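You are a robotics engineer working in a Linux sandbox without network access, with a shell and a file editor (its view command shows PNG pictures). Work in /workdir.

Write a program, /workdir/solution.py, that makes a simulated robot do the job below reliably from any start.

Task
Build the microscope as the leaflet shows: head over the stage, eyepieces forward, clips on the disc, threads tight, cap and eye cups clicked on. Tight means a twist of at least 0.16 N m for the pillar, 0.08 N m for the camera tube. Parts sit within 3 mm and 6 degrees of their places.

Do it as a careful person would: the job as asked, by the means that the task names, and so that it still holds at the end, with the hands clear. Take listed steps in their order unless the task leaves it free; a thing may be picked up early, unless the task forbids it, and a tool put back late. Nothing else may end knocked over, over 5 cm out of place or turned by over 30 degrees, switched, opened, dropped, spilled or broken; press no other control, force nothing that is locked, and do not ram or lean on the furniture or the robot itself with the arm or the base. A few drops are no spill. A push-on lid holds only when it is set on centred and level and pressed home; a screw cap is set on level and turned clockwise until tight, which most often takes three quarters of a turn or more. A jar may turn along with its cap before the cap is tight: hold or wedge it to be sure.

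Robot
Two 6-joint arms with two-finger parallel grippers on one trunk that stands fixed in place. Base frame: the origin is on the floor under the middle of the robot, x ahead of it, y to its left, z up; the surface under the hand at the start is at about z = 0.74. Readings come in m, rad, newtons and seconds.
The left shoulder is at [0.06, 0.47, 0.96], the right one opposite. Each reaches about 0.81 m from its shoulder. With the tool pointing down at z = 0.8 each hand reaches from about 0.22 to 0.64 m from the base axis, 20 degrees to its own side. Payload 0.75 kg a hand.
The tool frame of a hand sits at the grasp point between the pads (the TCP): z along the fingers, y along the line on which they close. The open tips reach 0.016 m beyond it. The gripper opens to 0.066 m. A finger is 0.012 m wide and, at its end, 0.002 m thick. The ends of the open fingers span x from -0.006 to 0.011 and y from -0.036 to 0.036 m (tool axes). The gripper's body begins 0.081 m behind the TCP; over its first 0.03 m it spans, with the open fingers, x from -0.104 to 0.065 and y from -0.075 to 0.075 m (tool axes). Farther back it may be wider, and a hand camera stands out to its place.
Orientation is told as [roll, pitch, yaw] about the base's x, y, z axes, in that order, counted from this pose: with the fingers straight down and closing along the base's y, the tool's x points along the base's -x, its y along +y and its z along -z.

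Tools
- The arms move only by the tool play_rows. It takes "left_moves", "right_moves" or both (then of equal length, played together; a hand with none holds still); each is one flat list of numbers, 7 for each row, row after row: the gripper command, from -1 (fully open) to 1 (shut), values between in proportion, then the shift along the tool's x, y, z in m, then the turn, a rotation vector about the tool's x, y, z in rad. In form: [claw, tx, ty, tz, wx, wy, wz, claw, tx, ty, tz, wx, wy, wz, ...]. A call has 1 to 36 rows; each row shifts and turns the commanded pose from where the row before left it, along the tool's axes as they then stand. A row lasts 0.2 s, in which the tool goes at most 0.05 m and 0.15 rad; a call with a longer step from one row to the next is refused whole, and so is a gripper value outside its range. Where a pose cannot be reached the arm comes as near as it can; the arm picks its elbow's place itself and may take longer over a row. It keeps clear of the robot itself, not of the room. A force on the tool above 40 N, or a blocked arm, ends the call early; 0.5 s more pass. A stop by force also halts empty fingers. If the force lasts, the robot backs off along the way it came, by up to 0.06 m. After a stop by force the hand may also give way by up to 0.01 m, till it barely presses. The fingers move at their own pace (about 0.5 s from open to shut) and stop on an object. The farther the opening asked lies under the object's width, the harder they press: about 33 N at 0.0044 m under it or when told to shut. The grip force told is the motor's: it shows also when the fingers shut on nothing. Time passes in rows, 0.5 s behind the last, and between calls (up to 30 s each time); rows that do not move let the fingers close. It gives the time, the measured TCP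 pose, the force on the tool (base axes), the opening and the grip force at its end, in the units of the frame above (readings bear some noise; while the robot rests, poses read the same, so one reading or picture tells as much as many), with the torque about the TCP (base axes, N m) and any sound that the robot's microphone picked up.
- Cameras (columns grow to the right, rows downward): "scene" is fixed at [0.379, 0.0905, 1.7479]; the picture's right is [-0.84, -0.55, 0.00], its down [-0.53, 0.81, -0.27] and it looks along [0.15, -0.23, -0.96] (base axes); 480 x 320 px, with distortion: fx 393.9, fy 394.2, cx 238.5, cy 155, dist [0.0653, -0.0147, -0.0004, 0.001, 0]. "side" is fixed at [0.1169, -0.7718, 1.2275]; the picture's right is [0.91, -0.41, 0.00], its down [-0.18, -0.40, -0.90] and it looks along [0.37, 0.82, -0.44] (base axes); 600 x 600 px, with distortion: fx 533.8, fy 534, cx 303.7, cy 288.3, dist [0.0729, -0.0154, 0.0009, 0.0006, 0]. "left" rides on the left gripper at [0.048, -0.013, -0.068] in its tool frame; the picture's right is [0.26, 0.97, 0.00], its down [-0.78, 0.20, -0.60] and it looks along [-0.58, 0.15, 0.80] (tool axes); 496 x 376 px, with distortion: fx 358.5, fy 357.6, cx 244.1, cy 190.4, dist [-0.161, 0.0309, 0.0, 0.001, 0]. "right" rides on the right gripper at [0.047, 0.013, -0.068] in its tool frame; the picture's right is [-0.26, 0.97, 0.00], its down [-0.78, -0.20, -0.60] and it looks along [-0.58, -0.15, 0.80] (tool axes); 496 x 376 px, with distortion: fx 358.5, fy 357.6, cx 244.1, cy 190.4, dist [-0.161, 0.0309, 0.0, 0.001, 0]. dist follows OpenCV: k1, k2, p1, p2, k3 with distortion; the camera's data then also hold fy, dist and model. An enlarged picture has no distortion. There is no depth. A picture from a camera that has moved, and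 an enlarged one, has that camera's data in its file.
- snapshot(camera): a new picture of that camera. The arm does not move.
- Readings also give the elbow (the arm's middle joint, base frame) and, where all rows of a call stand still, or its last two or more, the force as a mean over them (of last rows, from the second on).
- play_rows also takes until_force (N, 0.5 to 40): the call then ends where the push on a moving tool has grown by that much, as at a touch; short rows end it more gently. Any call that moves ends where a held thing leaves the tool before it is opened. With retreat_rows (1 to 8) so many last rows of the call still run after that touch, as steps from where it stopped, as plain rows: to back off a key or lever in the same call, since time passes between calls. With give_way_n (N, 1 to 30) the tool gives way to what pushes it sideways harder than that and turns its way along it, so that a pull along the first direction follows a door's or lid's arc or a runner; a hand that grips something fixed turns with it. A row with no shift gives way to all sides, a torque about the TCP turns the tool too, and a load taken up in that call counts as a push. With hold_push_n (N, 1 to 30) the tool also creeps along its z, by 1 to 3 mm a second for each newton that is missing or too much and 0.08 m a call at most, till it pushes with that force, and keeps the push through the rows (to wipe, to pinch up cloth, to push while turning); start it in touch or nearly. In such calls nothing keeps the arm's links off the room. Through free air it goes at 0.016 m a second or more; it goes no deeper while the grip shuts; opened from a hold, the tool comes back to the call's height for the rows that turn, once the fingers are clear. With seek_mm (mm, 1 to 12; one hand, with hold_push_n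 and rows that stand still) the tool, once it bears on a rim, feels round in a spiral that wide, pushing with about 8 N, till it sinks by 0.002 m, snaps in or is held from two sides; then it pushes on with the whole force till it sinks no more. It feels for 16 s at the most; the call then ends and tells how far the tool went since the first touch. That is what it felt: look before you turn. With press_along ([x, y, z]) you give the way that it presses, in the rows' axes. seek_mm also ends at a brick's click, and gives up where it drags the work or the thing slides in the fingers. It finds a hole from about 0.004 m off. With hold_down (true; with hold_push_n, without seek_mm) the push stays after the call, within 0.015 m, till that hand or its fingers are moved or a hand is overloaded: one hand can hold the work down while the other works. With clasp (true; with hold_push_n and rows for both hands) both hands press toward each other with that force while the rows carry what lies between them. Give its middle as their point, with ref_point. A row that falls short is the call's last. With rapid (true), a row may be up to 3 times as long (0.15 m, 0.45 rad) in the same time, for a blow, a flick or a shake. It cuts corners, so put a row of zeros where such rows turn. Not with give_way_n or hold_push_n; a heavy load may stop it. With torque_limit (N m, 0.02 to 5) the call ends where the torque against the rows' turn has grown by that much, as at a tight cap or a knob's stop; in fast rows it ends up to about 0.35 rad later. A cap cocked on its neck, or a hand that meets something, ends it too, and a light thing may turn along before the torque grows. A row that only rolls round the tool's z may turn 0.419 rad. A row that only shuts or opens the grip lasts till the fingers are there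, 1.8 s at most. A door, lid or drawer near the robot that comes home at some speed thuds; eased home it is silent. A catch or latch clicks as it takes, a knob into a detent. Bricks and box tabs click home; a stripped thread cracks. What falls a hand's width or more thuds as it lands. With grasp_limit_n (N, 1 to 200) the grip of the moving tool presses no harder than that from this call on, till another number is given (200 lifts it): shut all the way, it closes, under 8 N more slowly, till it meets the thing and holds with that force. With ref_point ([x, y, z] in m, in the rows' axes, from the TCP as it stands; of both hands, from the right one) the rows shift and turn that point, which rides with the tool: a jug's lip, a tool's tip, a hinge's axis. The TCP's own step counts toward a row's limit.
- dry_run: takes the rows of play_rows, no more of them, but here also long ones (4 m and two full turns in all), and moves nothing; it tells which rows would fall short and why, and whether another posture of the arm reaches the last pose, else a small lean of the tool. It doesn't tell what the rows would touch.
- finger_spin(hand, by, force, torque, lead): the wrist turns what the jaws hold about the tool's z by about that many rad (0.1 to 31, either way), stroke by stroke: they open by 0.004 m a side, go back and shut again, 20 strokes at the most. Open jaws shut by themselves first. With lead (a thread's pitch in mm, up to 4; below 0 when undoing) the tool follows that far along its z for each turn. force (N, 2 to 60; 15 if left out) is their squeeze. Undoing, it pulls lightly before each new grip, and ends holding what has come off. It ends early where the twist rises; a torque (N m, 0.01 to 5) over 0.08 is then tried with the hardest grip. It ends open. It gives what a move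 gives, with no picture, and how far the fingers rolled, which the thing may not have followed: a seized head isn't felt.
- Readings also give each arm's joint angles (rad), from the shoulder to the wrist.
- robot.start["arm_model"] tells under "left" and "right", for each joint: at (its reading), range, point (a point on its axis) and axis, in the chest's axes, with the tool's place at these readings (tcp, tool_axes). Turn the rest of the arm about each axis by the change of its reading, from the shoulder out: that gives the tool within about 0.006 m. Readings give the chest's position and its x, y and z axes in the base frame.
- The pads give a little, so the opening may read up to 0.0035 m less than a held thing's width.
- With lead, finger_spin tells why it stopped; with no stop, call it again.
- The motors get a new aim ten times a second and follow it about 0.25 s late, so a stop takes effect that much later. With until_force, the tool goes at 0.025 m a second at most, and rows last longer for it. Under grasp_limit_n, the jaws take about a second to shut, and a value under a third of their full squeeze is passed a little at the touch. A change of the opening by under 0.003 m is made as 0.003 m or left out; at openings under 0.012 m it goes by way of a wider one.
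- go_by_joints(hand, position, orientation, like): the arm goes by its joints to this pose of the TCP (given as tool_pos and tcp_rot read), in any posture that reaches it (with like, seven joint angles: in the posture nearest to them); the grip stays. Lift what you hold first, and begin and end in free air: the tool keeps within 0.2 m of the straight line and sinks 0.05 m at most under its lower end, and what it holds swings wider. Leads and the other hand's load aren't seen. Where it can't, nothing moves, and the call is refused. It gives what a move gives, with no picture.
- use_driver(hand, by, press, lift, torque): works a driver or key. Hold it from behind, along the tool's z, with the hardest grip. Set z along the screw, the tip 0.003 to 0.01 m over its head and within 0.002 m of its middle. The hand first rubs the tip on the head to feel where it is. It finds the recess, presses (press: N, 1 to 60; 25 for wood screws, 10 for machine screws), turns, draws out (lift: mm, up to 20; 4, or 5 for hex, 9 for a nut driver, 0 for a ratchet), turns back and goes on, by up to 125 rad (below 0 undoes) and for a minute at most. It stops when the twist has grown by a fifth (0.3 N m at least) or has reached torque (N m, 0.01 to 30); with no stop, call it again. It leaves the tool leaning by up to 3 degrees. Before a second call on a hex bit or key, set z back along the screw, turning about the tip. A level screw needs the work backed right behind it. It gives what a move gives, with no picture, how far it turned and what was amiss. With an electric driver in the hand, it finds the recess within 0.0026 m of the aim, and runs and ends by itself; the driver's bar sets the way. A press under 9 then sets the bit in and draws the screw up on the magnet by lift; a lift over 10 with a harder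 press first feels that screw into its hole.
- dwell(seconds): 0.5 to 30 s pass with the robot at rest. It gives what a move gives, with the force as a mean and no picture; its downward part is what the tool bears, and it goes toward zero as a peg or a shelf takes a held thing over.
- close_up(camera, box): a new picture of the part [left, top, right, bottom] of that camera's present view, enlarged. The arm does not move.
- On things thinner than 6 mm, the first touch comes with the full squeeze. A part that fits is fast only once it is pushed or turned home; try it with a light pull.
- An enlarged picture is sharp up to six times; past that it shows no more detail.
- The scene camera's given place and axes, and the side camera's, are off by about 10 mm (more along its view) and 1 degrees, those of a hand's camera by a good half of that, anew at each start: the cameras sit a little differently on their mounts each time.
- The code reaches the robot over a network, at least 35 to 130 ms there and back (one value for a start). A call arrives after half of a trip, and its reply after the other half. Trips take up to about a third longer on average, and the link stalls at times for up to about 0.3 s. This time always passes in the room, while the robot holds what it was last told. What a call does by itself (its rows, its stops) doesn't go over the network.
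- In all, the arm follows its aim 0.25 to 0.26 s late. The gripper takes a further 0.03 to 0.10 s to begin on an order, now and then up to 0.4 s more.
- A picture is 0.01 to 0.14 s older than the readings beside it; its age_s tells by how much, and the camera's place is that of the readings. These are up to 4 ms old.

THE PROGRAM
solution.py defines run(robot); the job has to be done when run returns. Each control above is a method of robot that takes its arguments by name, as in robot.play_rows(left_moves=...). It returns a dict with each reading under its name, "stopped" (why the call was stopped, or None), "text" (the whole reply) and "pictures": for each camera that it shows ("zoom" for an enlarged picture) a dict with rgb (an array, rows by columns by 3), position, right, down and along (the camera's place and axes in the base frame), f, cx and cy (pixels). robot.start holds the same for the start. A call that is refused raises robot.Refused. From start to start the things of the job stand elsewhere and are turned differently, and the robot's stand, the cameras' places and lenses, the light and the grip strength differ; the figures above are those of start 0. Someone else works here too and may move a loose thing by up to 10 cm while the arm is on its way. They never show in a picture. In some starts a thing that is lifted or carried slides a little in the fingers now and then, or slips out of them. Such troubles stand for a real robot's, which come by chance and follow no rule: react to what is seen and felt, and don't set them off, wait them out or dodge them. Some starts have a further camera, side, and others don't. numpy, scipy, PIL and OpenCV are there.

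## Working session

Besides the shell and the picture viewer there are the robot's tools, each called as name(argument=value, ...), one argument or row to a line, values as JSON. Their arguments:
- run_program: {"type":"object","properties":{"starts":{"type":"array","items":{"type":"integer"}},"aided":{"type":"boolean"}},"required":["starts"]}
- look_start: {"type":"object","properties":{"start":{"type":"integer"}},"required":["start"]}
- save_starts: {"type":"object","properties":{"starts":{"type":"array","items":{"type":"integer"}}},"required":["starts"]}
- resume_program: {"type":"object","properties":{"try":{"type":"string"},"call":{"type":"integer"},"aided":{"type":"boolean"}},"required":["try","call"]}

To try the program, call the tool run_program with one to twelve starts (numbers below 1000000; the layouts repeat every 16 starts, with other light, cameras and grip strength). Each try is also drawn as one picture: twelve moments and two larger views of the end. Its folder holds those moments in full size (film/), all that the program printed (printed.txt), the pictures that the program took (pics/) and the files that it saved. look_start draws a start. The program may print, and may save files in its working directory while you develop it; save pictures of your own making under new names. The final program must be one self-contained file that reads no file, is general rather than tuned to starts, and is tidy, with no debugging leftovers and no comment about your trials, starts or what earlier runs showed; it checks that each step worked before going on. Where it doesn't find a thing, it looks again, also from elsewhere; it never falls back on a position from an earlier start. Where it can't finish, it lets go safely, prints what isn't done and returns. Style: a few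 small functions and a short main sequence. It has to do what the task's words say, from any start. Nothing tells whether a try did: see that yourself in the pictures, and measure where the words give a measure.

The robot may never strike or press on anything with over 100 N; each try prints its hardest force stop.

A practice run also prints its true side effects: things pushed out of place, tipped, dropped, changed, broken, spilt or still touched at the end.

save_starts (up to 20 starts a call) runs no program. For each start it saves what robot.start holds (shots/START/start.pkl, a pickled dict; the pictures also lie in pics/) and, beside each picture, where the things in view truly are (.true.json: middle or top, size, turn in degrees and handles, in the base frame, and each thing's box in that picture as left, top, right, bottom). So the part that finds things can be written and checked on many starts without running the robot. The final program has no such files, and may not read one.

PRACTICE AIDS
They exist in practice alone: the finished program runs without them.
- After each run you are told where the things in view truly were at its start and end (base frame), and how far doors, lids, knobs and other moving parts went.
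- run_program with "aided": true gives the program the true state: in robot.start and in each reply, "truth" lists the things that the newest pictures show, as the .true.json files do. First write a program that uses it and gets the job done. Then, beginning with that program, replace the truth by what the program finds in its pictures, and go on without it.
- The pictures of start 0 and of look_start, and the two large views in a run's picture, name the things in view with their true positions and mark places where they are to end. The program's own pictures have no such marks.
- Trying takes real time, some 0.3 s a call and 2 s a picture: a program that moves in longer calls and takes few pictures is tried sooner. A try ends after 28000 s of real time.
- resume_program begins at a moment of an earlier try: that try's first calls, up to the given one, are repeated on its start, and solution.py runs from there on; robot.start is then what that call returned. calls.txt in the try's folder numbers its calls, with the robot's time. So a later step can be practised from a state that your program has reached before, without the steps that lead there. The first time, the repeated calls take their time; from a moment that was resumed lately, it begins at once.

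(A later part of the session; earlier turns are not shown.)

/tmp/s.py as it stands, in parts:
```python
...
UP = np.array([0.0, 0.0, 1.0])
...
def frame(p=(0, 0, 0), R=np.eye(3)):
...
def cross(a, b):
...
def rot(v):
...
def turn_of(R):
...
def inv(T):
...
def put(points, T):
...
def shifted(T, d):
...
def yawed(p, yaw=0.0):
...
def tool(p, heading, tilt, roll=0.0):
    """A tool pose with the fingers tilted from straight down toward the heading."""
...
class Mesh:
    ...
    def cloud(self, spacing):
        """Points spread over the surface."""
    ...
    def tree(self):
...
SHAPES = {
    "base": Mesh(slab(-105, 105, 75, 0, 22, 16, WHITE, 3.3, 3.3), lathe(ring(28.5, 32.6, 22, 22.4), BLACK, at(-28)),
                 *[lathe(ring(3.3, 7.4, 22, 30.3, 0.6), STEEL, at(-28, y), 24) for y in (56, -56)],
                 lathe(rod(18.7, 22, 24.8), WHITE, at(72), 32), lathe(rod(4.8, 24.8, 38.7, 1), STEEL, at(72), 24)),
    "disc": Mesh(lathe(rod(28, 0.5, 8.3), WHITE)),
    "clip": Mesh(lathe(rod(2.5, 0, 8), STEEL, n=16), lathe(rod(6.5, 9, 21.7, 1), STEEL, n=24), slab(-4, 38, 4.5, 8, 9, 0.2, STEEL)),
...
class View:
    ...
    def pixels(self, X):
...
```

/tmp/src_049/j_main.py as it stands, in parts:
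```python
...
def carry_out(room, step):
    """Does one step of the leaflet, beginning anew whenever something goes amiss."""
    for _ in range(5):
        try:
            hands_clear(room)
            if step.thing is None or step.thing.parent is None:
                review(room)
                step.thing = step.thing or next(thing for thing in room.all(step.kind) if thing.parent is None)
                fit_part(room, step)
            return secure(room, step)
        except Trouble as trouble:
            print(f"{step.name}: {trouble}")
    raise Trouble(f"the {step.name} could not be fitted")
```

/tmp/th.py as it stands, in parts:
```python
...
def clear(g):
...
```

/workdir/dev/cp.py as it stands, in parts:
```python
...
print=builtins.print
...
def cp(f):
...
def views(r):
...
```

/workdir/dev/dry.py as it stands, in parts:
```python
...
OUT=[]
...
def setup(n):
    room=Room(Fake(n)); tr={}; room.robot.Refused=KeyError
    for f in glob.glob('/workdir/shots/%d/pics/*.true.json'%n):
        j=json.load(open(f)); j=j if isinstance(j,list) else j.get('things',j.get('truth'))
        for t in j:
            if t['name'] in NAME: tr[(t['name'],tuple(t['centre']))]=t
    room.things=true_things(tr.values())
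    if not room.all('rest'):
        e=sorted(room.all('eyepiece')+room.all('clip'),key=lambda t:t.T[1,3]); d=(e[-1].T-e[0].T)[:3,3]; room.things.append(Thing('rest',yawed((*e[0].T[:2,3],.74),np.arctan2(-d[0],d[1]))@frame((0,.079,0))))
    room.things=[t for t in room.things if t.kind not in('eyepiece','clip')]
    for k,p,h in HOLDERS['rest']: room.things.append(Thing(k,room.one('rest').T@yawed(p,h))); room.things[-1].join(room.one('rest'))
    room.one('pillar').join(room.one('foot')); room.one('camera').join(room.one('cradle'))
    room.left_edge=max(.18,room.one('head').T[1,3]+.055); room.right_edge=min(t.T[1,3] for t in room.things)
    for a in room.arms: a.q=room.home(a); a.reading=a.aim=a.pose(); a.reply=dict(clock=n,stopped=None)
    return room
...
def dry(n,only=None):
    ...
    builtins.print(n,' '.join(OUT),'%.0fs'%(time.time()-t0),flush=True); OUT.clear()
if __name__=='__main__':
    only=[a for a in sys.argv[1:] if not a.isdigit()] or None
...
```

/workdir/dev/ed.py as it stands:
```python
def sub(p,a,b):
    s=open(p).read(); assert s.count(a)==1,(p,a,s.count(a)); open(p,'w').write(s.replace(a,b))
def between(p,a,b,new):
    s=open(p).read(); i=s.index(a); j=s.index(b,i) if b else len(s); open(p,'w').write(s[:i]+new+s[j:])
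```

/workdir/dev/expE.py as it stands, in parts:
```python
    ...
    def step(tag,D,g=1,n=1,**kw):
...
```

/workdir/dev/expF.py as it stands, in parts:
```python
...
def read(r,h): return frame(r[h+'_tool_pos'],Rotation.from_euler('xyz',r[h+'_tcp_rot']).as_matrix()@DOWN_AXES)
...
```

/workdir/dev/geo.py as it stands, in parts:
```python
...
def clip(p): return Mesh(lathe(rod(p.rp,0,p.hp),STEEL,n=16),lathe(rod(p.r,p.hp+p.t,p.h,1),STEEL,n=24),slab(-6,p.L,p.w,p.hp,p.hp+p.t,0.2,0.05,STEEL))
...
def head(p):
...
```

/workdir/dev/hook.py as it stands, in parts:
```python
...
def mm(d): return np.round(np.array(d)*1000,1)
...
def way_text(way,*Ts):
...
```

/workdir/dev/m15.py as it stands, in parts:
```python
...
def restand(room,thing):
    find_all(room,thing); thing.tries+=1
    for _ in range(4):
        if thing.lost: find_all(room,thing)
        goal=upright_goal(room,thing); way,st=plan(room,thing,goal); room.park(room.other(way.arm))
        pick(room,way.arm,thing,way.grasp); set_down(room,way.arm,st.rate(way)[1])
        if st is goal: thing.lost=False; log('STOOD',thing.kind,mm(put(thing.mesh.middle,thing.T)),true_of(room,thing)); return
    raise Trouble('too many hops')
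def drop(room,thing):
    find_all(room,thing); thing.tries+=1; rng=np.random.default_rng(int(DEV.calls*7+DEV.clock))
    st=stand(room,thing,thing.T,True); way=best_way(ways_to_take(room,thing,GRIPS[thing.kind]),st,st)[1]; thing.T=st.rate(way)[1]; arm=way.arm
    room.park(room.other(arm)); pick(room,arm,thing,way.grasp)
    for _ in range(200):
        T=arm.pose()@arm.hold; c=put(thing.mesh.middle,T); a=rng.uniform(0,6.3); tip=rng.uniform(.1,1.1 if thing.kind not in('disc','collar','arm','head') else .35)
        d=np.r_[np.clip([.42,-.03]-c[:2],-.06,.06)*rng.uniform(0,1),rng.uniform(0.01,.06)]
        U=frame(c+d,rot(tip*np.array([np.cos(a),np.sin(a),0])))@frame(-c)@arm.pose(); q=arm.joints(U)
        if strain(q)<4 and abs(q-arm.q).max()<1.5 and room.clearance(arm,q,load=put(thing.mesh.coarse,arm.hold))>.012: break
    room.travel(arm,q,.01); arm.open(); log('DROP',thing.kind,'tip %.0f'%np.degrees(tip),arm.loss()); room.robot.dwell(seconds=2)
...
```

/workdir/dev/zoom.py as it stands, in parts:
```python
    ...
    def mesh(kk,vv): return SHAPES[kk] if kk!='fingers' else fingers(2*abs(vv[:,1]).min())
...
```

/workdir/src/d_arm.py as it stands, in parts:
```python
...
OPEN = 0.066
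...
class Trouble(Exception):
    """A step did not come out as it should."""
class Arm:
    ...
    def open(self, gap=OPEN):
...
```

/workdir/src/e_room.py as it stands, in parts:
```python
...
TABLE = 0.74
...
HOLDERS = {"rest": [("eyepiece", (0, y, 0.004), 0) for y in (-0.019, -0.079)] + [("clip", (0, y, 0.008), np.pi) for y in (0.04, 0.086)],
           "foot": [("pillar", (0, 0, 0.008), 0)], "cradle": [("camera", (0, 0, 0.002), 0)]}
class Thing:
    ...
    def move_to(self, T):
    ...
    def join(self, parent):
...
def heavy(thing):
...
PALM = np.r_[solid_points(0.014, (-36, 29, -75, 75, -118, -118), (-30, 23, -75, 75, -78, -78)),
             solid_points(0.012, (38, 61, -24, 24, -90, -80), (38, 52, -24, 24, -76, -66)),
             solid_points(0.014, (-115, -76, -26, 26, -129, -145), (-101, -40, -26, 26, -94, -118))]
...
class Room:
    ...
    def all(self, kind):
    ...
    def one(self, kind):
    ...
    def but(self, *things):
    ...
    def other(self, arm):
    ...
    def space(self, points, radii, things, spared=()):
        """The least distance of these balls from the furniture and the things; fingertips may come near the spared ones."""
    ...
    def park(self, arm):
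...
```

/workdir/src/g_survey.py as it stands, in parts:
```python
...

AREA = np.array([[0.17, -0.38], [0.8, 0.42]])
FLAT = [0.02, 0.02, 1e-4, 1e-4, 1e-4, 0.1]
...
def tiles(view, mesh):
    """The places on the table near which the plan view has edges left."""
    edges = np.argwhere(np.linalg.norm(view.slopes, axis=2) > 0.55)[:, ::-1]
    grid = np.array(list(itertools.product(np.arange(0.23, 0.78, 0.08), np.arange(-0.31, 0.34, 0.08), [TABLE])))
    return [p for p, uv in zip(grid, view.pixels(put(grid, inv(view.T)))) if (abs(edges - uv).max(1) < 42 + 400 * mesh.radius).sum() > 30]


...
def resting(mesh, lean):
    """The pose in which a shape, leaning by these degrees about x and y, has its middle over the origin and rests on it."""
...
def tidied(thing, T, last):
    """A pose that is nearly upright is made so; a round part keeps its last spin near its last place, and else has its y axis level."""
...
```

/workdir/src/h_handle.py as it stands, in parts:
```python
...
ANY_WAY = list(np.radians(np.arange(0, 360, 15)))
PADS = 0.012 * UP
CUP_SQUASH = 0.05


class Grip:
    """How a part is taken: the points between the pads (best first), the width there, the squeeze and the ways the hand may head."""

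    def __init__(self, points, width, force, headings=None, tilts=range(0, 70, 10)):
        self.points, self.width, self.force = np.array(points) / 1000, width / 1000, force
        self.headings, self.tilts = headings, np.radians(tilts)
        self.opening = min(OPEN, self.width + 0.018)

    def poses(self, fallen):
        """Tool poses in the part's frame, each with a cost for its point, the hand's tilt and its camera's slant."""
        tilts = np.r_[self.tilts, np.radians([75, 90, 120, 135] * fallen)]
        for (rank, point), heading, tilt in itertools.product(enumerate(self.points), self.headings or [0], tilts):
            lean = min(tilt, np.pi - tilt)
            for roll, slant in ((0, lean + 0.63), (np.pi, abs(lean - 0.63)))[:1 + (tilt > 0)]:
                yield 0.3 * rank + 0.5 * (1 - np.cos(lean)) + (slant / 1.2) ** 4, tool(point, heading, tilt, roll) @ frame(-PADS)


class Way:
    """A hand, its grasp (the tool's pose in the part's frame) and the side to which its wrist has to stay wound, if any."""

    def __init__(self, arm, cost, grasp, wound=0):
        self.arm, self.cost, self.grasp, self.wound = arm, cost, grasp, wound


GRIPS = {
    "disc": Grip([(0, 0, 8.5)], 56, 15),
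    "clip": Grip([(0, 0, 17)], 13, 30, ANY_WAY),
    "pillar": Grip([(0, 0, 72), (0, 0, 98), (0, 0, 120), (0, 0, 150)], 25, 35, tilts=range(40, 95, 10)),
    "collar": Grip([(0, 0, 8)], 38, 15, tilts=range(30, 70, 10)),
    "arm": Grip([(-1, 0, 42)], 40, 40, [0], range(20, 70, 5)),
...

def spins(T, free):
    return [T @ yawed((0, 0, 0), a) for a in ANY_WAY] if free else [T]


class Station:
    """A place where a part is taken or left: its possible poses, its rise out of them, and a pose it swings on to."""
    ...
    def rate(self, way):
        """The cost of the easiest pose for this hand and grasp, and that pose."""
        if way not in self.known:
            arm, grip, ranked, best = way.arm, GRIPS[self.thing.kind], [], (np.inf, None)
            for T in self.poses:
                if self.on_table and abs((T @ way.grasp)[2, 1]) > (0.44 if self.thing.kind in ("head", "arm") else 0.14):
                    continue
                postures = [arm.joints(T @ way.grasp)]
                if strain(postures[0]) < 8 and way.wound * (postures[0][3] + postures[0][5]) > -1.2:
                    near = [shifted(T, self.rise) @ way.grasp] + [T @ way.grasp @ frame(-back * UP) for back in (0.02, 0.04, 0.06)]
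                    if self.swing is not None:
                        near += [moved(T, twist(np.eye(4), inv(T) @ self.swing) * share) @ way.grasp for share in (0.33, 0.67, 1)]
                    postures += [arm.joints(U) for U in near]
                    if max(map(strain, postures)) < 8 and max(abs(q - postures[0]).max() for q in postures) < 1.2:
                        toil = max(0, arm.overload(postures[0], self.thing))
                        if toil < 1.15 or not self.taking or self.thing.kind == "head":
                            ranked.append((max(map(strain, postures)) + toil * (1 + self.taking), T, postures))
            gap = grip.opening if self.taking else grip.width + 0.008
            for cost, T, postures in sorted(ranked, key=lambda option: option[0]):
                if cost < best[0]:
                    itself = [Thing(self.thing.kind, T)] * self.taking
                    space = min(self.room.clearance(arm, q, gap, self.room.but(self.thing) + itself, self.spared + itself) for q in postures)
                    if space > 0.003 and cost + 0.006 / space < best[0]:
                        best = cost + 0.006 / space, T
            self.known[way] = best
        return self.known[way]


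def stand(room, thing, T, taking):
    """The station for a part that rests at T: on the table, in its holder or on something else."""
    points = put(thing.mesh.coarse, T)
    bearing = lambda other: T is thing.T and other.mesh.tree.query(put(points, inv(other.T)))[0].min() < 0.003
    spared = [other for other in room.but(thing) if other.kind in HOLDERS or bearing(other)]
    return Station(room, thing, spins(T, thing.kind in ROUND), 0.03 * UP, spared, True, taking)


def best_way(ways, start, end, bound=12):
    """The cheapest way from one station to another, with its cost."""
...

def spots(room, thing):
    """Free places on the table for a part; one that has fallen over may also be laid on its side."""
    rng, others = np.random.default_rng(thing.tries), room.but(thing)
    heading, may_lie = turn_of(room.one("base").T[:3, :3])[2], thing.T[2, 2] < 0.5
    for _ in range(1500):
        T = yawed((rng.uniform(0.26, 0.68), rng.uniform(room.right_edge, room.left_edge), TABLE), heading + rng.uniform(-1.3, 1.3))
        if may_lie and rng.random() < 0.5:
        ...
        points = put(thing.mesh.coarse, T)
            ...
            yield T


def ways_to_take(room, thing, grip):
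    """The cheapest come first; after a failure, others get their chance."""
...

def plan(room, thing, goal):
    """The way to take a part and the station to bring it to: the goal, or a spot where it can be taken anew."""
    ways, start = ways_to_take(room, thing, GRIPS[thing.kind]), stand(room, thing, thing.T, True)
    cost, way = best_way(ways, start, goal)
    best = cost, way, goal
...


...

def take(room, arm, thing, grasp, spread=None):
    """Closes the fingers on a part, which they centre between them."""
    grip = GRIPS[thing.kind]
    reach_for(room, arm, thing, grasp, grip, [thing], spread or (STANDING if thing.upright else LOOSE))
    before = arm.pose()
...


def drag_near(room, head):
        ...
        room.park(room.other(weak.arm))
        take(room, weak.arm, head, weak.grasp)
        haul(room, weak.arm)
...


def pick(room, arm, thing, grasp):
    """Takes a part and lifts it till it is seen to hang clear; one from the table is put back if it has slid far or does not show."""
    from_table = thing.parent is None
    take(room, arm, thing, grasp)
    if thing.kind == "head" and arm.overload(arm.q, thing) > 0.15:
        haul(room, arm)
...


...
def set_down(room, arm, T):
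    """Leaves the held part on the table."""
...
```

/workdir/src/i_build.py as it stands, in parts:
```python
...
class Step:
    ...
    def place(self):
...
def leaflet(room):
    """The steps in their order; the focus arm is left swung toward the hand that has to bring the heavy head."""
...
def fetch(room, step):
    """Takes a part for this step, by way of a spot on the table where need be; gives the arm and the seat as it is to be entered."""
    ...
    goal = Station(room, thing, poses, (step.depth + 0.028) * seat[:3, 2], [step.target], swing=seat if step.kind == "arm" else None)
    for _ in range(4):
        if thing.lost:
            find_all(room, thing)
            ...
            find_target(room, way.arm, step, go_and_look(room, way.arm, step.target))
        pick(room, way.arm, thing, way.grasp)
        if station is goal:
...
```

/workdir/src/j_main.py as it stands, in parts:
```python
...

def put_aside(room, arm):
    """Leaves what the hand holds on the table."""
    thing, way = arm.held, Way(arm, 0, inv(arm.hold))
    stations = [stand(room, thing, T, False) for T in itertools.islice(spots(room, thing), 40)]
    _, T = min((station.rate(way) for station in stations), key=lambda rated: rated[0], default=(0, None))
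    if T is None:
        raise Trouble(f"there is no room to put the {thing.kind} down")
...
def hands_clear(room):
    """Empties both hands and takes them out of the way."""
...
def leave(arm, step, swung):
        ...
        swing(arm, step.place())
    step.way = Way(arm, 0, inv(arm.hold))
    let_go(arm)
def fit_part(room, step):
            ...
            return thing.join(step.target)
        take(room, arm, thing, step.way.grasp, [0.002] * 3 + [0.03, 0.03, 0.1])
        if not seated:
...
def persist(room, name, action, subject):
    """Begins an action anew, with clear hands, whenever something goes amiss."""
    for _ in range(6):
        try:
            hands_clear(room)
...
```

View /workdir/pics/m.png

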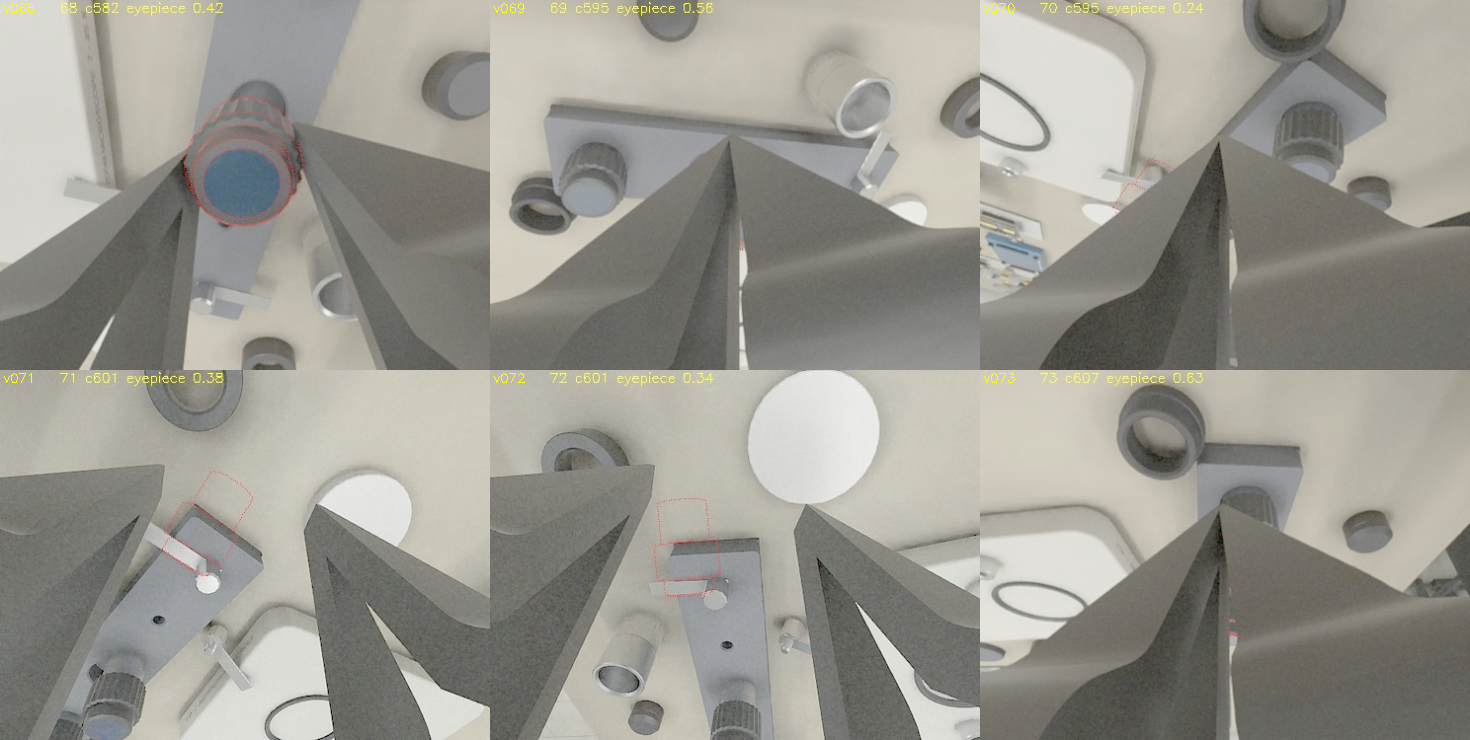

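```bash
cd /workdir && cat dev/lib.py && cat > dev/t.py <<'E'
exec(open('/workdir/dev/cp.py').read())
def lying(thing,mid,axis):
    z=np.array(axis,float); z/=np.linalg.norm(z); y=np.cross(z,UP) if abs(z[2])<.99 else np.array([0,1.,0]); y/=np.linalg.norm(y); x=np.cross(y,z); R=np.c_[x,y,z]
    T=frame(np.array(mid)/1000-R@thing.mesh.middle,R); return T
C=[(44,'cap',[303.4,-6.8,752],[.7,-.72,-.02]),(44,'tube',[374.7,-210.8,754.3],[-.93,.36,0]),(44,'pillar',[586.5,28.5,753.6],[-.71,.7,0]),(44,'camera',[652.5,-211.6,758.2],[-.57,-.82,0]),(44,'cup',[430.2,-185.6,746.3],[0,0,-1]),
(45,'eyepiece',[398.8,30.1,751.8],[-.7,.71,0]),(45,'camera',[551.1,-183.2,762.8],[0,0,-1]),(45,'cup',[238.3,-132.1,753.2],[.14,.97,.22]),(46,'cup',[356.3,-195.8,747.3],[-.06,.07,-1]),(47,'pillar',[646.3,107.8,753.9],[.09,1,0]),(47,'eyepiece',[331.7,-50.3,754.4],[.1,-.99,0])]
for s,k,m,a in C:
    room=cp('runs/052_start%d/cp_%s.pkl'%(s,k)); t=next(t for t in room.all(k) if t.lost); t.T=lying(t,m,a); t.lost=False
    st=stand(room,t,t.T,True); t0=time.time(); W=ways_to_take(room,t,GRIPS[k]); ok=[w for w in W if st.rate(w)[0]<99]
    near=sorted((round(1000*o.mesh.tree.query(put(put(t.mesh.coarse,t.T),inv(o.T)))[0].min()),o.kind) for o in room.but(t))[:3]
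    print(s,k,len(W),len(ok),[(way_text(w).split()[0],round(st.rate(w)[0],1)) for w in ok][:8],near,'%.1fs'%(time.time()-t0))
E
python dev/t.py
```

```text
import glob,sys
exec(''.join(open(f).read() for f in sorted(glob.glob('/workdir/src/*.py')))+open('/workdir/dev/hook.py').read())
44 cap 42 6 [('R75^', np.float64(1.3)), ('R90^', np.float64(1.1)), ('L90^', np.float64(1.4)), ('R75', np.float64(1.3)), ('R90', np.float64(1.3)), ('L90', np.float64(1.2))] [(5, 'clip'), (15, 'rest'), (22, 'clip')] 0.1s
44 tube 42 0 [] [(13, 'cup'), (32, 'rest'), (43, 'eyepiece')] 0.1s
44 pillar 192 0 [] [(7, 'base'), (16, 'head'), (27, 'foot')] 0.1s
44 camera 42 0 [] [(1, 'cradle'), (6, 'arm'), (50, 'base')] 0.1s
44 cup 42 0 [] [(4, 'base'), (23, 'tube'), (29, 'arm')] 0.3s
45 eyepiece 42 0 [] [(1, 'collar'), (11, 'base'), (27, 'rest')] 0.0s
45 camera 42 0 [] [(1, 'arm'), (8, 'base'), (52, 'cradle')] 0.2s
45 cup 42 0 [] [(35, 'rest'), (52, 'eyepiece'), (76, 'tube')] 0.1s
46 cup 42 0 [] [(5, 'rest'), (24, 'eyepiece'), (37, 'tube')] 0.3s
47 pillar 192 0 [] [(1, 'head'), (37, 'foot'), (40, 'base')] 0.0s
47 eyepiece 42 0 [] [(2, 'rest'), (8, 'collar'), (25, 'eyepiece')] 0.1s
```

```bash
cd /workdir && cat > dev/t.py <<'E'
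exec(open('/workdir/dev/cp.py').read())
import os
ims=[]
for run,lo,hi,kind in (('052_start44',262,275,'tube'),('052_start46',506,519,'tube'),('052_start44',582,596,'clip'),('052_start47',344,357,'clip'),('052_start46',108,122,'clip')):
    V=[v for v in views(run).values() if lo<v.call<=hi and kind in v.saved][:2]
    for v in V:
        u,w=v.pixels(put(SHAPES[kind].middle,v.saved[kind][0])).astype(int); u=np.clip(u,80,416); w=np.clip(w,80,295)
        im=cv2.resize(v.rgb[w-80:w+80,u-80:u+80,::-1],(300,300),interpolation=cv2.INTER_CUBIC); cv2.putText(im,'%s c%d'%(run[-2:],v.call),(3,12),0,.45,(0,0,255),1); ims.append(im)
while len(ims)%5: ims.append(ims[0]*0)
cv2.imwrite('pics/m.png',np.vstack([np.hstack(ims[i:i+5]) for i in range(0,len(ims),5)]))
E
python dev/t.py
```

```text
(no output)
```

View /workdir/pics/m.png

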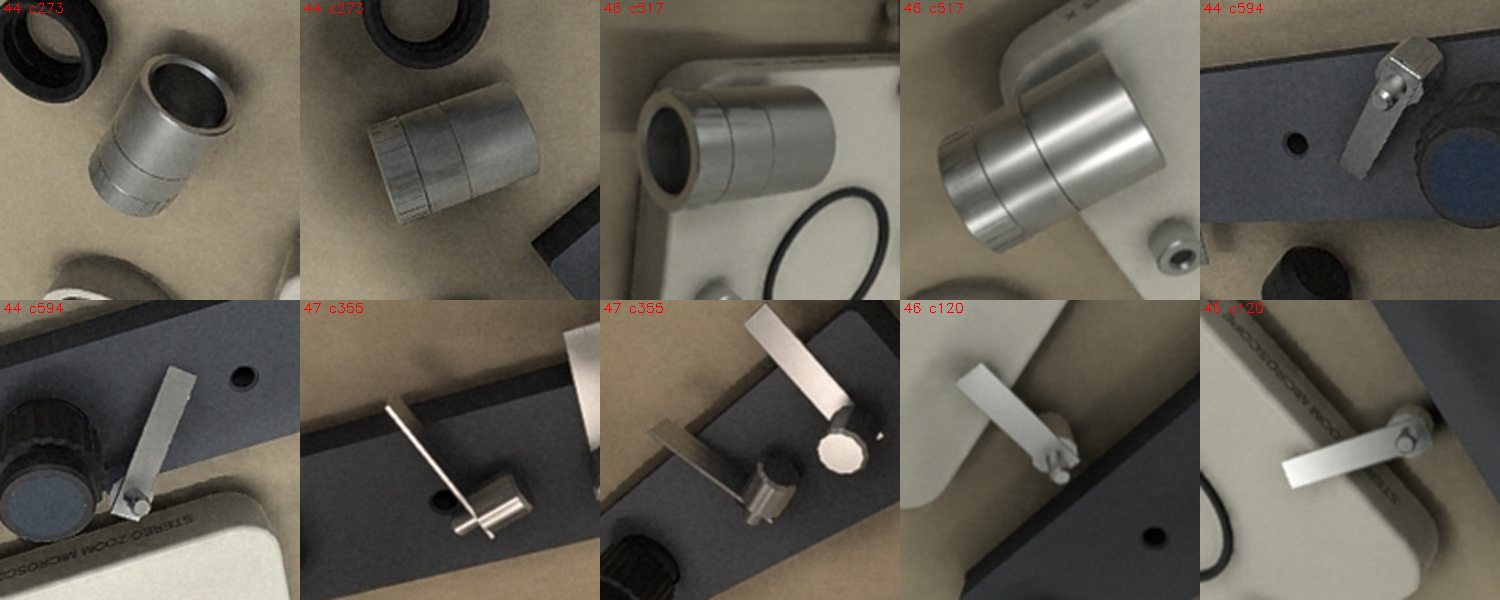

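```bash
cd /workdir && cp -r src src_bak_052 && cat > /tmp/e1.py <<'E'
exec(open('dev/ed.py').read())
H='src/h_handle.py'
between(H,'class Grip:','GRIPS = {','''class Grip:
    """How a part is taken: the points between the pads (best first), the width there, the squeeze and the ways the hand may head."""

    def __init__(self, points, width, force, headings=(0,), tilts=range(0, 70, 10), rolls=(0, np.pi), play=18):
        self.points, self.width, self.force = np.array(points) / 1000, width / 1000, force
        self.headings, self.tilts, self.rolls = headings, np.radians(tilts), rolls
        self.opening = min(OPEN, self.width + play / 1000)

    def poses(self):
        """Tool poses in the part's frame, each with a cost for its point, the hand's tilt and its camera's slant."""
        for (rank, point), heading, tilt in itertools.product(enumerate(self.points), self.headings, self.tilts):
            lean = min(tilt, np.pi - tilt)
            for roll, slant in list(zip(self.rolls, (lean + 0.63, abs(lean - 0.63))))[:1 + (lean > 0)]:
                yield 0.3 * rank + 0.5 * (1 - np.cos(lean)) + (slant / 1.2) ** 4, tool(point, heading, tilt, roll) @ frame(-PADS)


class Way:
    """A hand, its grip and grasp (the tool's pose in the part's frame), and the side to which its wrist has to stay wound, if any."""

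    def __init__(self, arm, grip, grasp, cost=0.0, wound=0):
        self.arm, self.grip, self.grasp, self.cost, self.wound = arm, grip, grasp, cost, wound


''')
sub(H,'''def spins(T, free):''','''WAISTS = {"cap": [(8, 26)], "collar": [(7, 38)], "cup": [(4, 29.4), (13, 33.2)], "tube": [(10, 30), (22, 30), (34, 30)],
          "camera": [(9, 23), (34, 40)], "eyepiece": [(9, 23), (27, 30)], "pillar": [(48, 28), (72, 28), (96, 22)]}


def rescue_grips(thing):
    """The grips on a part that has fallen over: round it from any side, or on its two ends, with the fingers opened just enough."""
    force, length = GRIPS[thing.kind].force, 1000 * thing.mesh.v[:, 2].max()
    if thing.kind == "clip":
        across_blade = np.radians([0, 15, -15, 30, -30, 180, 165, -165, 150, -150])
        return [Grip([(0, 0, 17)], 13, force, ANY_WAY, range(0, 91, 15), play=8),
                Grip([(0, 0, 15)], 13, force, across_blade, range(105, 181, 15), play=8)]
    grips = [Grip([(0, 0, z)], width, force, tilts=range(0, 181, 15), play=8 + 3 * (not force)) for z, width in WAISTS.get(thing.kind, ())]
    if grips and length < 55:
        grips.append(Grip([(0, 0, length / 2)], length - 3 * (not force), force, tilts=[90], rolls=(np.pi / 2, -np.pi / 2), play=8 + 3 * (not force)))
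    return grips or [GRIPS[thing.kind]]


def spins(T, free):''')
sub(H,'''arm, grip, ranked, best = way.arm, GRIPS[self.thing.kind], [], (np.inf, None)
            for T in self.poses:
                if self.on_table and abs((T @ way.grasp)[2, 1]) > (0.44 if self.thing.kind in ("head", "arm") else 0.14):
                    continue
''','''arm, grip, ranked, best = way.arm, way.grip, [], (np.inf, None)
            for T in self.poses:
                heights = (T @ way.grasp)[2]
                if self.on_table and (abs(heights[1]) > (0.44 if self.thing.kind in ("head", "arm") else 0.14)
                                      or (PALM @ heights[:3]).min() + heights[3] < TABLE + 0.012):
                    continue
''')
sub(H,'''if space > 0.003 and cost + 0.006 / space < best[0]:''','''if space > (0.003 if self.thing.upright else 0.0012) and cost + 0.006 / space < best[0]:''')
sub(H,'''    spared = [other for other in room.but(thing) if other.kind in HOLDERS or bearing(other)]
''','''    spared = [other for other in room.but(thing) if (other.kind in HOLDERS or bearing(other)) and (T[2, 2] > STANDS or not taking)]
''')
between(H,'def spots(room, thing):','def plan(room','''def spots(room, thing, lean=0):
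    """Free places on the table for a part that is to stand, to lie on its side or to stay upside down (lean in degrees)."""
    rng, others, margin = np.random.default_rng(thing.tries), room.but(thing), 0.02 + 0.01 * (lean > 0)
    heading = turn_of(room.one("base").T[:3, :3])[2]
    for _ in range(1500):
        T = yawed((rng.uniform(0.26, 0.68), rng.uniform(room.right_edge, room.left_edge), TABLE), heading + rng.uniform(-1.3, 1.3))
        if lean:
            side, yaw = rng.uniform(0, [np.pi, 2 * np.pi])
            T = T @ yawed((0, 0, 0), yaw) @ resting(thing.mesh, (lean * np.cos(side), -lean * np.sin(side)))
        points = put(thing.mesh.coarse, T)
        if points[:, 1].min() > room.right_edge - 0.02 and room.space(points + 0.02 * UP, np.zeros(len(points)), []) > 0.015 \\
                and min(t.mesh.tree.query(put(points, inv(t.T)), distance_upper_bound=margin)[0].min() for t in others) > margin:
            yield T


def ways_to_take(room, thing, *grips):
    """The cheapest come first; after a failure, others get their chance."""
    rng = np.random.default_rng(thing.tries)
    return sorted((Way(arm, grip, grasp, cost + rng.uniform(0, 0.4 * (thing.tries - 1)), wound) for grip in grips for cost, grasp in grip.poses()
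                   for arm in room.arms for wound in ((1, -1) if heavy(thing) else (0,))), key=lambda way: way.cost)


def plan_rescue(room, thing):
    """The way and the spot for a part that has fallen over: upright, else on its side so that it can be stood up, else just in the clear."""
    ways, start = ways_to_take(room, thing, *rescue_grips(thing)), stand(room, thing, thing.T, True)
    first = [way for way in ways if start.rate(way)[0] < 12]
    for lean in (0, 90, 180):
        options = []
        for T in itertools.islice(spots(room, thing, lean), 40 if first else 0):
            spot = stand(room, thing, T, False)
            cost, way = best_way(first, start, spot)
            if way is not None and len(options) < 12:
                upright = stand(room, thing, yawed((*put(thing.mesh.middle, T)[:2], TABLE)), False)
                upright.poses = spins(upright.poses[0], True)
                options.append((cost + (best_way(ways, stand(room, thing, T, True), upright)[0] if lean == 90 else 0), way, spot))
        if options:
            _, way, spot = min(options, key=lambda option: option[0])
            thing.T = start.rate(way)[1]
            return way, spot
    raise Trouble(f"no hand can take the {thing.kind} as it lies")


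''')
sub(H,'''    ways, start = ways_to_take(room, thing, GRIPS[thing.kind]), stand(room, thing, thing.T, True)
    cost, way''','''    if thing.T[2, 2] < STANDS:
        return plan_rescue(room, thing)
    ways, start = ways_to_take(room, thing, GRIPS[thing.kind]), stand(room, thing, thing.T, True)
    cost, way''')
sub(H,'CUP_SQUASH = 0.05\n','CUP_SQUASH, STANDS = 0.05, 0.9\n')
sub(H,'''def take(room, arm, thing, grasp, spread=None):
    """Closes the fingers on a part, which they centre between them."""
    grip = GRIPS[thing.kind]
''','''def take(room, way, thing, spread=None):
    """Closes the fingers on a part, which they centre between them."""
    arm, grip, grasp = way.arm, way.grip, way.grasp
''')
sub(H,'take(room, weak.arm, head, weak.grasp)','take(room, weak, head)')
sub(H,'def pick(room, arm, thing, grasp):','def pick(room, way, thing):')
sub(H,'''    from_table = thing.parent is None
    take(room, arm, thing, grasp)
''','''    arm, from_table = way.arm, thing.parent is None
    take(room, way, thing)
''')
I='src/i_build.py'
sub(I,'''    for _ in range(4):
        if thing.lost:''','''    for _ in range(6):
        if thing.lost:''')
sub(I,'pick(room, way.arm, thing, way.grasp)','pick(room, way, thing)')
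J='src/j_main.py'
sub(J,'thing, way = arm.held, Way(arm, 0, inv(arm.hold))\n    stations = [stand(room, thing, T, False) for T in itertools.islice(spots(room, thing), 40)]',
      'thing, way = arm.held, Way(arm, GRIPS[arm.held.kind], inv(arm.hold))\n    stations = [stand(room, thing, T, False) for lean in (0, 90, 180) for T in itertools.islice(spots(room, thing, lean), 40)]')
sub(J,'''    _, T = min((station.rate(way) for station in stations), key=lambda rated: rated[0], default=(0, None))
''','''    _, T = min((station.rate(way) for station in stations), key=lambda rated: rated[0] + 9 * (rated[1] is not None and rated[1][2, 2] < STANDS), default=(0, None))
''')
sub(J,'step.way = Way(arm, 0, inv(arm.hold))','step.way = Way(arm, GRIPS[step.kind], inv(arm.hold))')
sub(J,'take(room, arm, thing, step.way.grasp, [0.002]','take(room, step.way, thing, [0.002]')
sub(J,'''            put_aside(room, arm)
        room.park(arm)
''','''            put_aside(room, arm)
        room.park(arm)
        if arm.claw > -1:
            arm.open()
''')
G='src/g_survey.py'
sub(G,'AREA = np.array([[0.17, -0.38], [0.8, 0.42]])','AREA = np.array([[0.14, -0.38], [0.8, 0.42]])')
sub(G,'np.arange(0.23, 0.78, 0.08)','np.arange(0.2, 0.78, 0.08)')
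E
python /tmp/e1.py && grep -n "200:600" src/*.py; grep -n "def put_aside" -A 12 src/j_main.py
```

```text
src/g_survey.py:43:    return (np.median(view.rgb[v, u]) + 1) / np.median(view.rgb[200:600, 200:700])
5:def put_aside(room, arm):
6-    """Leaves what the hand holds on the table."""
7-    thing, way = arm.held, Way(arm, GRIPS[arm.held.kind], inv(arm.hold))
8-    stations = [stand(room, thing, T, False) for lean in (0, 90, 180) for T in itertools.islice(spots(room, thing, lean), 40)]
9-    _, T = min((station.rate(way) for station in stations), key=lambda rated: rated[0] + 9 * (rated[1] is not None and rated[1][2, 2] < STANDS), default=(0, None))
10-    if T is None:
11-        raise Trouble(f"there is no room to put the {thing.kind} down")
12-    set_down(room, arm, T)
13-
14-
15-def hands_clear(room):
16-    """Empties both hands and takes them out of the way."""
17-    for arm in sorted(room.arms, key=lambda arm: -arm.reading[2, 3]):
```

```bash
cd /workdir && cat > /tmp/e2.py <<'E'
exec(open('dev/ed.py').read())
J='src/j_main.py'; H='src/h_handle.py'
between(J,'    stations = [stand(room, thing, T, False) for lean','def hands_clear','''    for lean in [0] if heavy(thing) else [0, 90, 180]:
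        rated = [stand(room, thing, T, False).rate(way) for T in itertools.islice(spots(room, thing, lean), 40)]
        _, T = min(rated, key=lambda option: option[0], default=(0, None))
        if T is not None:
            return set_down(room, arm, T)
    raise Trouble(f"there is no room to put the {thing.kind} down")


''')
sub(H,'''                upright = stand(room, thing, yawed((*put(thing.mesh.middle, T)[:2], TABLE)), False)
                upright.poses = spins(upright.poses[0], True)
''','''                upright = Station(room, thing, spins(frame((*put(thing.mesh.middle, T)[:2], TABLE)), True), spot.rise, spot.spared, True)
''')
sub('dev/m15.py','pick(room,way.arm,thing,way.grasp); set_down','pick(room,way,thing); set_down')
sub('dev/m15.py','pick(room,arm,thing,way.grasp)','pick(room,way,thing)')
sub('dev/m15.py',"if st is goal: thing.lost=False;","if st.poses[0][2,2]>.9: thing.lost=False;")
sub('dev/m15.py',"for _ in range(4):\n        if thing.lost","for _ in range(5):\n        if thing.lost")
E
python /tmp/e2.py && cat > dev/fall.py <<'E'
# dry Monte Carlo of the rescue of fallen parts: python dev/fall.py seed n [kinds]
import sys; ARGS=sys.argv[1:]; sys.argv=sys.argv[:1]
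exec(open('/workdir/dev/dry.py').read())
def find_all(room,t): t.lost=False
def gap(room,t,T): return min(o.mesh.tree.query(put(put(t.mesh.cloud(.005) if not hasattr(t.mesh,'c5') else t.mesh.c5,T),inv(o.T)))[0].min() for o in room.but(t))
def fall(room,t,rng):
    t.mesh.c5=t.mesh.cloud(.005); p=put(t.mesh.middle,t.T)[:2]; t.join(None)
    lean=(0,90) if rng.random()<.65 or t.kind=='pillar' else (0,180)
    if t.kind=='clip': lean=[(90,0),(-90,0),(0,158),(0,158)][rng.integers(4)]
    if t.kind=='cup' and lean[1]==90: lean=(0,77)
    for k in range(500):
        a=rng.uniform(0,6.3); T=yawed((*p+rng.normal(0,.02+k*.0003,2),TABLE),a)@resting(t.mesh,lean); c=put(t.mesh.middle,T)
        if c[0]>.21 and c[1]>-.28 and c[0]<.74 and all(np.linalg.norm(put(o.mesh.tree.data,o.T)[:,:2]-c[:2],axis=1).min()>.006 for o in room.but(t)) and gap(room,t,T)>.002: break
    d=rot(a*UP)@[0,.002*rng.choice([-1,1]),0]
    for k in range(int(rng.uniform(0,60))):
        U=shifted(T,d); c=put(t.mesh.middle,U)
        if gap(room,t,U)<.0018 or c[0]<.21 or c[1]<-.28 or c[0]>.74: break
        T=U
    t.T=tidied(t,T,frame(R=rot([1,0,0]))); return lean,gap(room,t,T)
_pr=plan_rescue
if __name__=='__main__':
  rng=np.random.default_rng(int(ARGS[0])); kinds=ARGS[2:] or ['clip','pillar','collar','cap','tube','camera','eyepiece','cup']
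  for i in range(int(ARGS[1])):
    n=int(rng.integers(16)); kind=kinds[i%len(kinds)]; room=setup(n); t0=time.time()
    for step in leaflet(room):
        t=next(t for t in room.all(step.kind) if not t.fitted)
        if step.kind==kind: break
        t.move_to(step.place()); t.join(step.target)
        if step.kind=='head': room.one('arm').move_to(room.one('pillar').T@frame((0,0,.099)))
    lean,g=fall(room,t,rng); OUT.append('%d %s %s gap%.0f at %s'%(n,kind,lean,1e3*g,mm(put(t.mesh.middle,t.T))[:2].round())); step.thing=t
    for k in range(2):
        try: hands_clear(room); t.tries+=1; fetch(room,step); OUT.append('OK'); break
        except Trouble as e: OUT.append('!!'+str(e))
    builtins.print(' '.join(OUT),'%.0fs'%(time.time()-t0),flush=True); OUT.clear()
E
(timeout 560 python dev/fall.py 1 32 > /tmp/f1.txt 2>&1 &  timeout 560 python dev/fall.py 2 32 > /tmp/f2.txt 2>&1; wait); cat /tmp/f1.txt /tmp/f2.txt | cut -c1-170
```

```text
7 clip (0, 158) gap2 at [299. -43.] L180> L180> L180> L180> L180> L180> !!no hand can bring the clip to its place L180> L180> L180> L180> L180> L180> !!no hand can bring 
4 pillar (0, 90) gap3 at [625. 137.] !!no hand can take the pillar as it lies !!no hand can take the pillar as it lies 0s
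4 collar (0, 90) gap66 at [233. -64.] R90> L45> R40^(1.8) OK 9s
6 cap (0, 180) gap70 at [233.   3.] L165^> L135^F> R45> R40^(3.4) OK 12s
11 tube (0, 90) gap33 at [ 400. -239.] R60> R40^(1.1) OK 3s
4 camera (0, 90) gap2 at [ 636. -179.] R120^> R45^> R50^(0.9) OK 13s
13 eyepiece (0, 180) gap2 at [299. -15.] R135^> R45^> R20^(0.8) OK 16s
0 cup (0, 77) gap81 at [ 210. -189.] R30^> R30^(0.9) OK 3s
4 clip (0, 158) gap2 at [313.  17.] L165> L180> L180> L180> L180> L180> !!no hand can bring the clip to its place L180> L180> L180> L180> L180> L180> !!no hand can bring 
11 pillar (0, 90) gap9 at [722.  54.] !!no hand can take the pillar as it lies !!no hand can take the pillar as it lies 0s
14 collar (0, 180) gap27 at [264. -66.] L135^> L75^> L45> R40(1.2) OK 13s
2 cap (0, 90) gap127 at [ 467. -168.] R45> R20^> L50(1.2) OK 10s
9 tube (0, 90) gap2 at [ 363. -214.] R90> R45^> R40^(1.2) OK 21s
1 camera (0, 90) gap3 at [ 722. -203.] !!no hand can take the camera as it lies !!no hand can take the camera as it lies 0s
14 eyepiece (0, 90) gap47 at [ 211. -170.] !!no hand can take the eyepiece as it lies !!no hand can take the eyepiece as it lies 0s
0 cup (0, 77) gap32 at [ 282. -122.] R105^> R45^> R30^(0.9) OK 16s
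8 clip (0, 158) gap2 at [323. -13.] L150^> L180> L180> L180> L180> L180> !!no hand can bring the clip to its place L180> L180> L180> L180> L180> L180> !!no hand can bring
11 pillar (0, 90) gap5 at [641.  74.] !!no hand can take the pillar as it lies !!no hand can take the pillar as it lies 0s
5 collar (0, 90) gap43 at [260.  -6.] R45^> R45> R40(1.6) OK 8s
11 cap (0, 180) gap3 at [ 309. -170.] R180> R135^> R120^> R120^> R120^> R120^> !!no hand can bring the cap to its place R120^> R105^> R105^> R105^> R105^> R105^> !!no han
11 tube (0, 180) gap24 at [ 394. -223.] R120^> R45^> R40^(1.1) OK 17s
6 camera (0, 90) gap3 at [ 717. -253.] !!no hand can take the camera as it lies !!no hand can take the camera as it lies 0s
14 eyepiece (0, 90) gap75 at [ 223. -121.] R90> R45^f> R10^(0.7) OK 15s
14 cup (0, 77) gap40 at [ 299. -267.] R75^> R45^> R10^(0.7) OK 15s
14 clip (-90, 0) gap2 at [306. -38.] !!no hand can take the clip as it lies !!no hand can take the clip as it lies 1s
12 pillar (0, 90) gap113 at [689. 220.] !!no hand can take the pillar as it lies !!no hand can take the pillar as it lies 1s
10 collar (0, 180) gap20 at [ 433. -150.] R135^> R45> R50(1.6) OK 4s
12 cap (0, 90) gap3 at [ 299. -121.] R90> R45> R40^(1.1) OK 7s
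6 tube (0, 90) gap108 at [ 474. -236.] R120^> R45^> R40^(1.2) OK 20s
9 camera (0, 90) gap8 at [ 685. -279.] R45^> R50^(1.0) OK 3s
4 eyepiece (0, 90) gap22 at [280. -44.] R105^> R45^> R20^(0.8) OK 17s
10 cup (0, 77) gap27 at [ 245. -166.] !!no hand can take the cup as it lies !!no hand can take the cup as it lies 0s
13 clip (-90, 0) gap12 at [300.  84.] !!no hand can take the clip as it lies L60^> L75^> L75^> L75^> L75^> L75^> !!no hand can bring the clip to its place 90s
11 pillar (0, 90) gap2 at [623. 148.] !!no hand can take the pillar as it lies !!no hand can take the pillar as it lies 0s
11 collar (0, 180) gap3 at [320.  -5.] L180> L135^> L120^> L75^> L45> R50(1.5) OK 31s
9 cap (0, 90) gap91 at [238.  12.] L90> L45> R50(1.2) OK 8s
9 tube (0, 90) gap22 at [ 417. -231.] R45^> R40^(1.2) OK 5s
7 camera (0, 90) gap3 at [708. -27.] !!no hand can take the camera as it lies !!no hand can take the camera as it lies 0s
9 eyepiece (0, 90) gap2 at [317. -44.] R60> R20^(0.9) OK 5s
1 cup (0, 77) gap2 at [ 318. -132.] R30^> R30^(0.8) OK 7s
12 clip (0, 158) gap42 at [211.   8.] !!no hand can take the clip as it lies !!no hand can take the clip as it lies 0s
10 pillar (0, 90) gap3 at [676. 165.] !!no hand can take the pillar as it lies !!no hand can take the pillar as it lies 0s
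13 collar (0, 90) gap28 at [230. -76.] R90> R60^> R45> R40^(1.9) OK 11s
11 cap (0, 90) gap2 at [ 320. -107.] R90^> L45> R50(1.2) OK 9s
8 tube (0, 90) gap56 at [ 421. -269.] R45^f> R40^(1.1) OK 6s
10 camera (0, 90) gap3 at [ 637. -234.] R90> R45^> R50^(1.0) OK 13s
5 eyepiece (0, 90) gap2 at [300. -35.] R75^> R45^> R20^(0.8) OK 16s
3 cup (0, 180) gap30 at [ 240. -209.] R135^> R45^> R30^(0.9) OK 12s
4 clip (0, 158) gap2 at [304.  14.] L165^> L180> L180> L180> L180> L180> !!no hand can bring the clip to its place L180> L180> L180> L180> L180> L180> !!no hand can bring
4 pillar (0, 90) gap33 at [740. 103.] !!no hand can take the pillar as it lies !!no hand can take the pillar as it lies 0s
15 collar (0, 90) gap56 at [259.  -3.] L75^> L45> R40(1.1) OK 7s
2 cap (0, 90) gap75 at [ 335. -215.] R45> R20^> L50(1.2) OK 10s
12 tube (0, 90) gap56 at [ 468. -245.] R45^> R30^(0.9) OK 6s
12 camera (0, 90) gap2 at [ 688. -163.] !!no hand can take the camera as it lies !!no hand can take the camera as it lies 0s
0 eyepiece (0, 180) gap66 at [247. -96.] R135> R45^> R30^(0.9) OK 18s
10 cup (0, 77) gap65 at [ 217. -127.] R105^> R45^> R0(0.7) OK 15s
8 clip (-90, 0) gap2 at [321. -32.] L45^> R30^(1.4) OK 1s
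10 pillar (0, 90) gap3 at [739.  72.] !!no hand can take the pillar as it lies !!no hand can take the pillar as it lies 0s
1 collar (0, 90) gap100 at [226.  55.] R105> R45> R40^(1.8) OK 9s
8 cap (0, 90) gap94 at [237. -38.] R90> L45> R50(1.2) OK 8s
12 tube (0, 180) gap42 at [ 413. -278.] R135> R45^> R30^(0.9) OK 22s
9 camera (0, 180) gap3 at [ 672. -216.] R120^> R45^> R50^(1.0) OK 10s
8 eyepiece (0, 90) gap3 at [ 434. -101.] R90> R45^> R20^(0.8) OK 15s
5 cup (0, 180) gap95 at [ 217. -114.] R135^> R45^> R20^(0.8) OK 16s
```

```bash
cd /workdir && cat > /tmp/e3.py <<'E'
exec(open('dev/ed.py').read())
J='src/j_main.py'; H='src/h_handle.py'
between(H,'def spots(room, thing, lean=0):','        points = put(thing.mesh.coarse, T)\n        if points[:, 1]','''def spots(room, thing, leans=UPRIGHT):
    """Free places on the table for a part that is to lean in one of these ways."""
    rng, others, margin = np.random.default_rng(thing.tries), room.but(thing), 0.02 if leans is UPRIGHT else 0.03
    heading, swing = turn_of(room.one("base").T[:3, :3])[2], 1.3 if leans is UPRIGHT else np.pi
    for _ in range(1500):
        T = yawed((rng.uniform(0.26, 0.68), rng.uniform(room.right_edge, room.left_edge), TABLE), heading + rng.uniform(-swing, swing))
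        T = T if leans is UPRIGHT else T @ resting(thing.mesh, rng.choice(leans))
''')
between(H,'    for lean in (0, 90, 180):\n        options = []','        if options:\n            _, way, spot','''    for leans in (UPRIGHT, ON_SIDE + TOPPLING * (thing.kind == "clip"), UPSIDE_DOWN):
        options = []
        for T in itertools.islice(spots(room, thing, leans), 100 if first else 0):
            spot = stand(room, thing, T, False)
            cost, way = best_way(first, start, spot)
            if way is not None and leans is not UPRIGHT and leans is not UPSIDE_DOWN:
                upright = Station(room, thing, spins(frame((*put(thing.mesh.middle, T)[:2], TABLE)), True), spot.rise, spot.spared, True)
                cost += best_way(ways, stand(room, thing, T, True), upright)[0]
            options += [(cost, way, spot)] * (way is not None)
            if sum(option[0] < 12 for option in options) > 5:
                break
''')
sub(H,'CUP_SQUASH, STANDS = 0.05, 0.9\n','CUP_SQUASH, STANDS = 0.05, 0.9\nUPRIGHT, ON_SIDE, TOPPLING, UPSIDE_DOWN = [(0, 0)], [(90, 0), (-90, 0)], [(28, -106), (-28, -106)], [(0, 180)]\n')
sub(H,'''abs(heights[1]) > (0.44 if self.thing.kind in ("head", "arm") else 0.14)
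                                      or (PALM''','''abs(heights[1]) > askew or (PALM''')
sub(H,'''            for T in self.poses:
                heights''','''            askew = 0.6 if self.taking and self.poses[0][2, 2] < STANDS else 0.44 if self.thing.kind in ("head", "arm") else 0.14
            for T in self.poses:
                heights''')
sub(J,'''for lean in [0] if heavy(thing) else [0, 90, 180]:''','''for leans in [UPRIGHT] if heavy(thing) else [UPRIGHT, ON_SIDE, UPSIDE_DOWN]:''')
sub(J,'spots(room, thing, lean), 40','spots(room, thing, leans), 40')
E
python /tmp/e3.py; (timeout 560 python dev/fall.py 1 32 > /tmp/f1.txt 2>&1 &  timeout 560 python dev/fall.py 2 32 > /tmp/f2.txt 2>&1; wait); cat /tmp/f1.txt /tmp/f2.txt | sort -k2,2 | cut -c1-130 | sed 's/no hand can take the \w* as it lies/NOGRIP/g'
```

```text
10 camera (0, 90) gap3 at [ 637. -234.] R60^> R45^> R50^(1.0) OK 12s
7 camera (0, 90) gap3 at [708. -27.] !!NOGRIP !!NOGRIP 0s
11 cap (0, 90) gap2 at [ 320. -107.] L75^> L45> R50(1.2) OK 14s
9 cap (0, 90) gap91 at [238.  12.] L60^> L45> R50(1.2) OK 16s
12 clip (0, 158) gap42 at [211.   8.] !!NOGRIP !!NOGRIP 1s
13 clip (-90, 0) gap12 at [300.  84.] L45^> L30^(1.8) OK 2s
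11 collar (0, 180) gap3 at [320.  -5.] R150F> L45f> R50(1.5) OK 4s
13 collar (0, 90) gap28 at [230. -76.] R90> R30^> R30^> R40^(1.9) OK 16s
1 cup (0, 77) gap2 at [ 318. -132.] R30^> R30^(0.8) OK 4s
3 cup (0, 180) gap30 at [ 240. -209.] R135^> R45^> R30^(0.9) OK 11s
5 eyepiece (0, 90) gap2 at [300. -35.] R75^> R45^> R20^(0.8) OK 9s
9 eyepiece (0, 90) gap2 at [317. -44.] R60> R20^(0.9) OK 3s
10 pillar (0, 90) gap3 at [676. 165.] !!NOGRIP !!NOGRIP 1s
11 pillar (0, 90) gap2 at [623. 148.] !!NOGRIP !!NOGRIP 1s
8 tube (0, 90) gap56 at [ 421. -269.] R45^f> R40^(1.1) OK 2s
9 tube (0, 90) gap22 at [ 417. -231.] R45^> R40^(1.2) OK 2s
```

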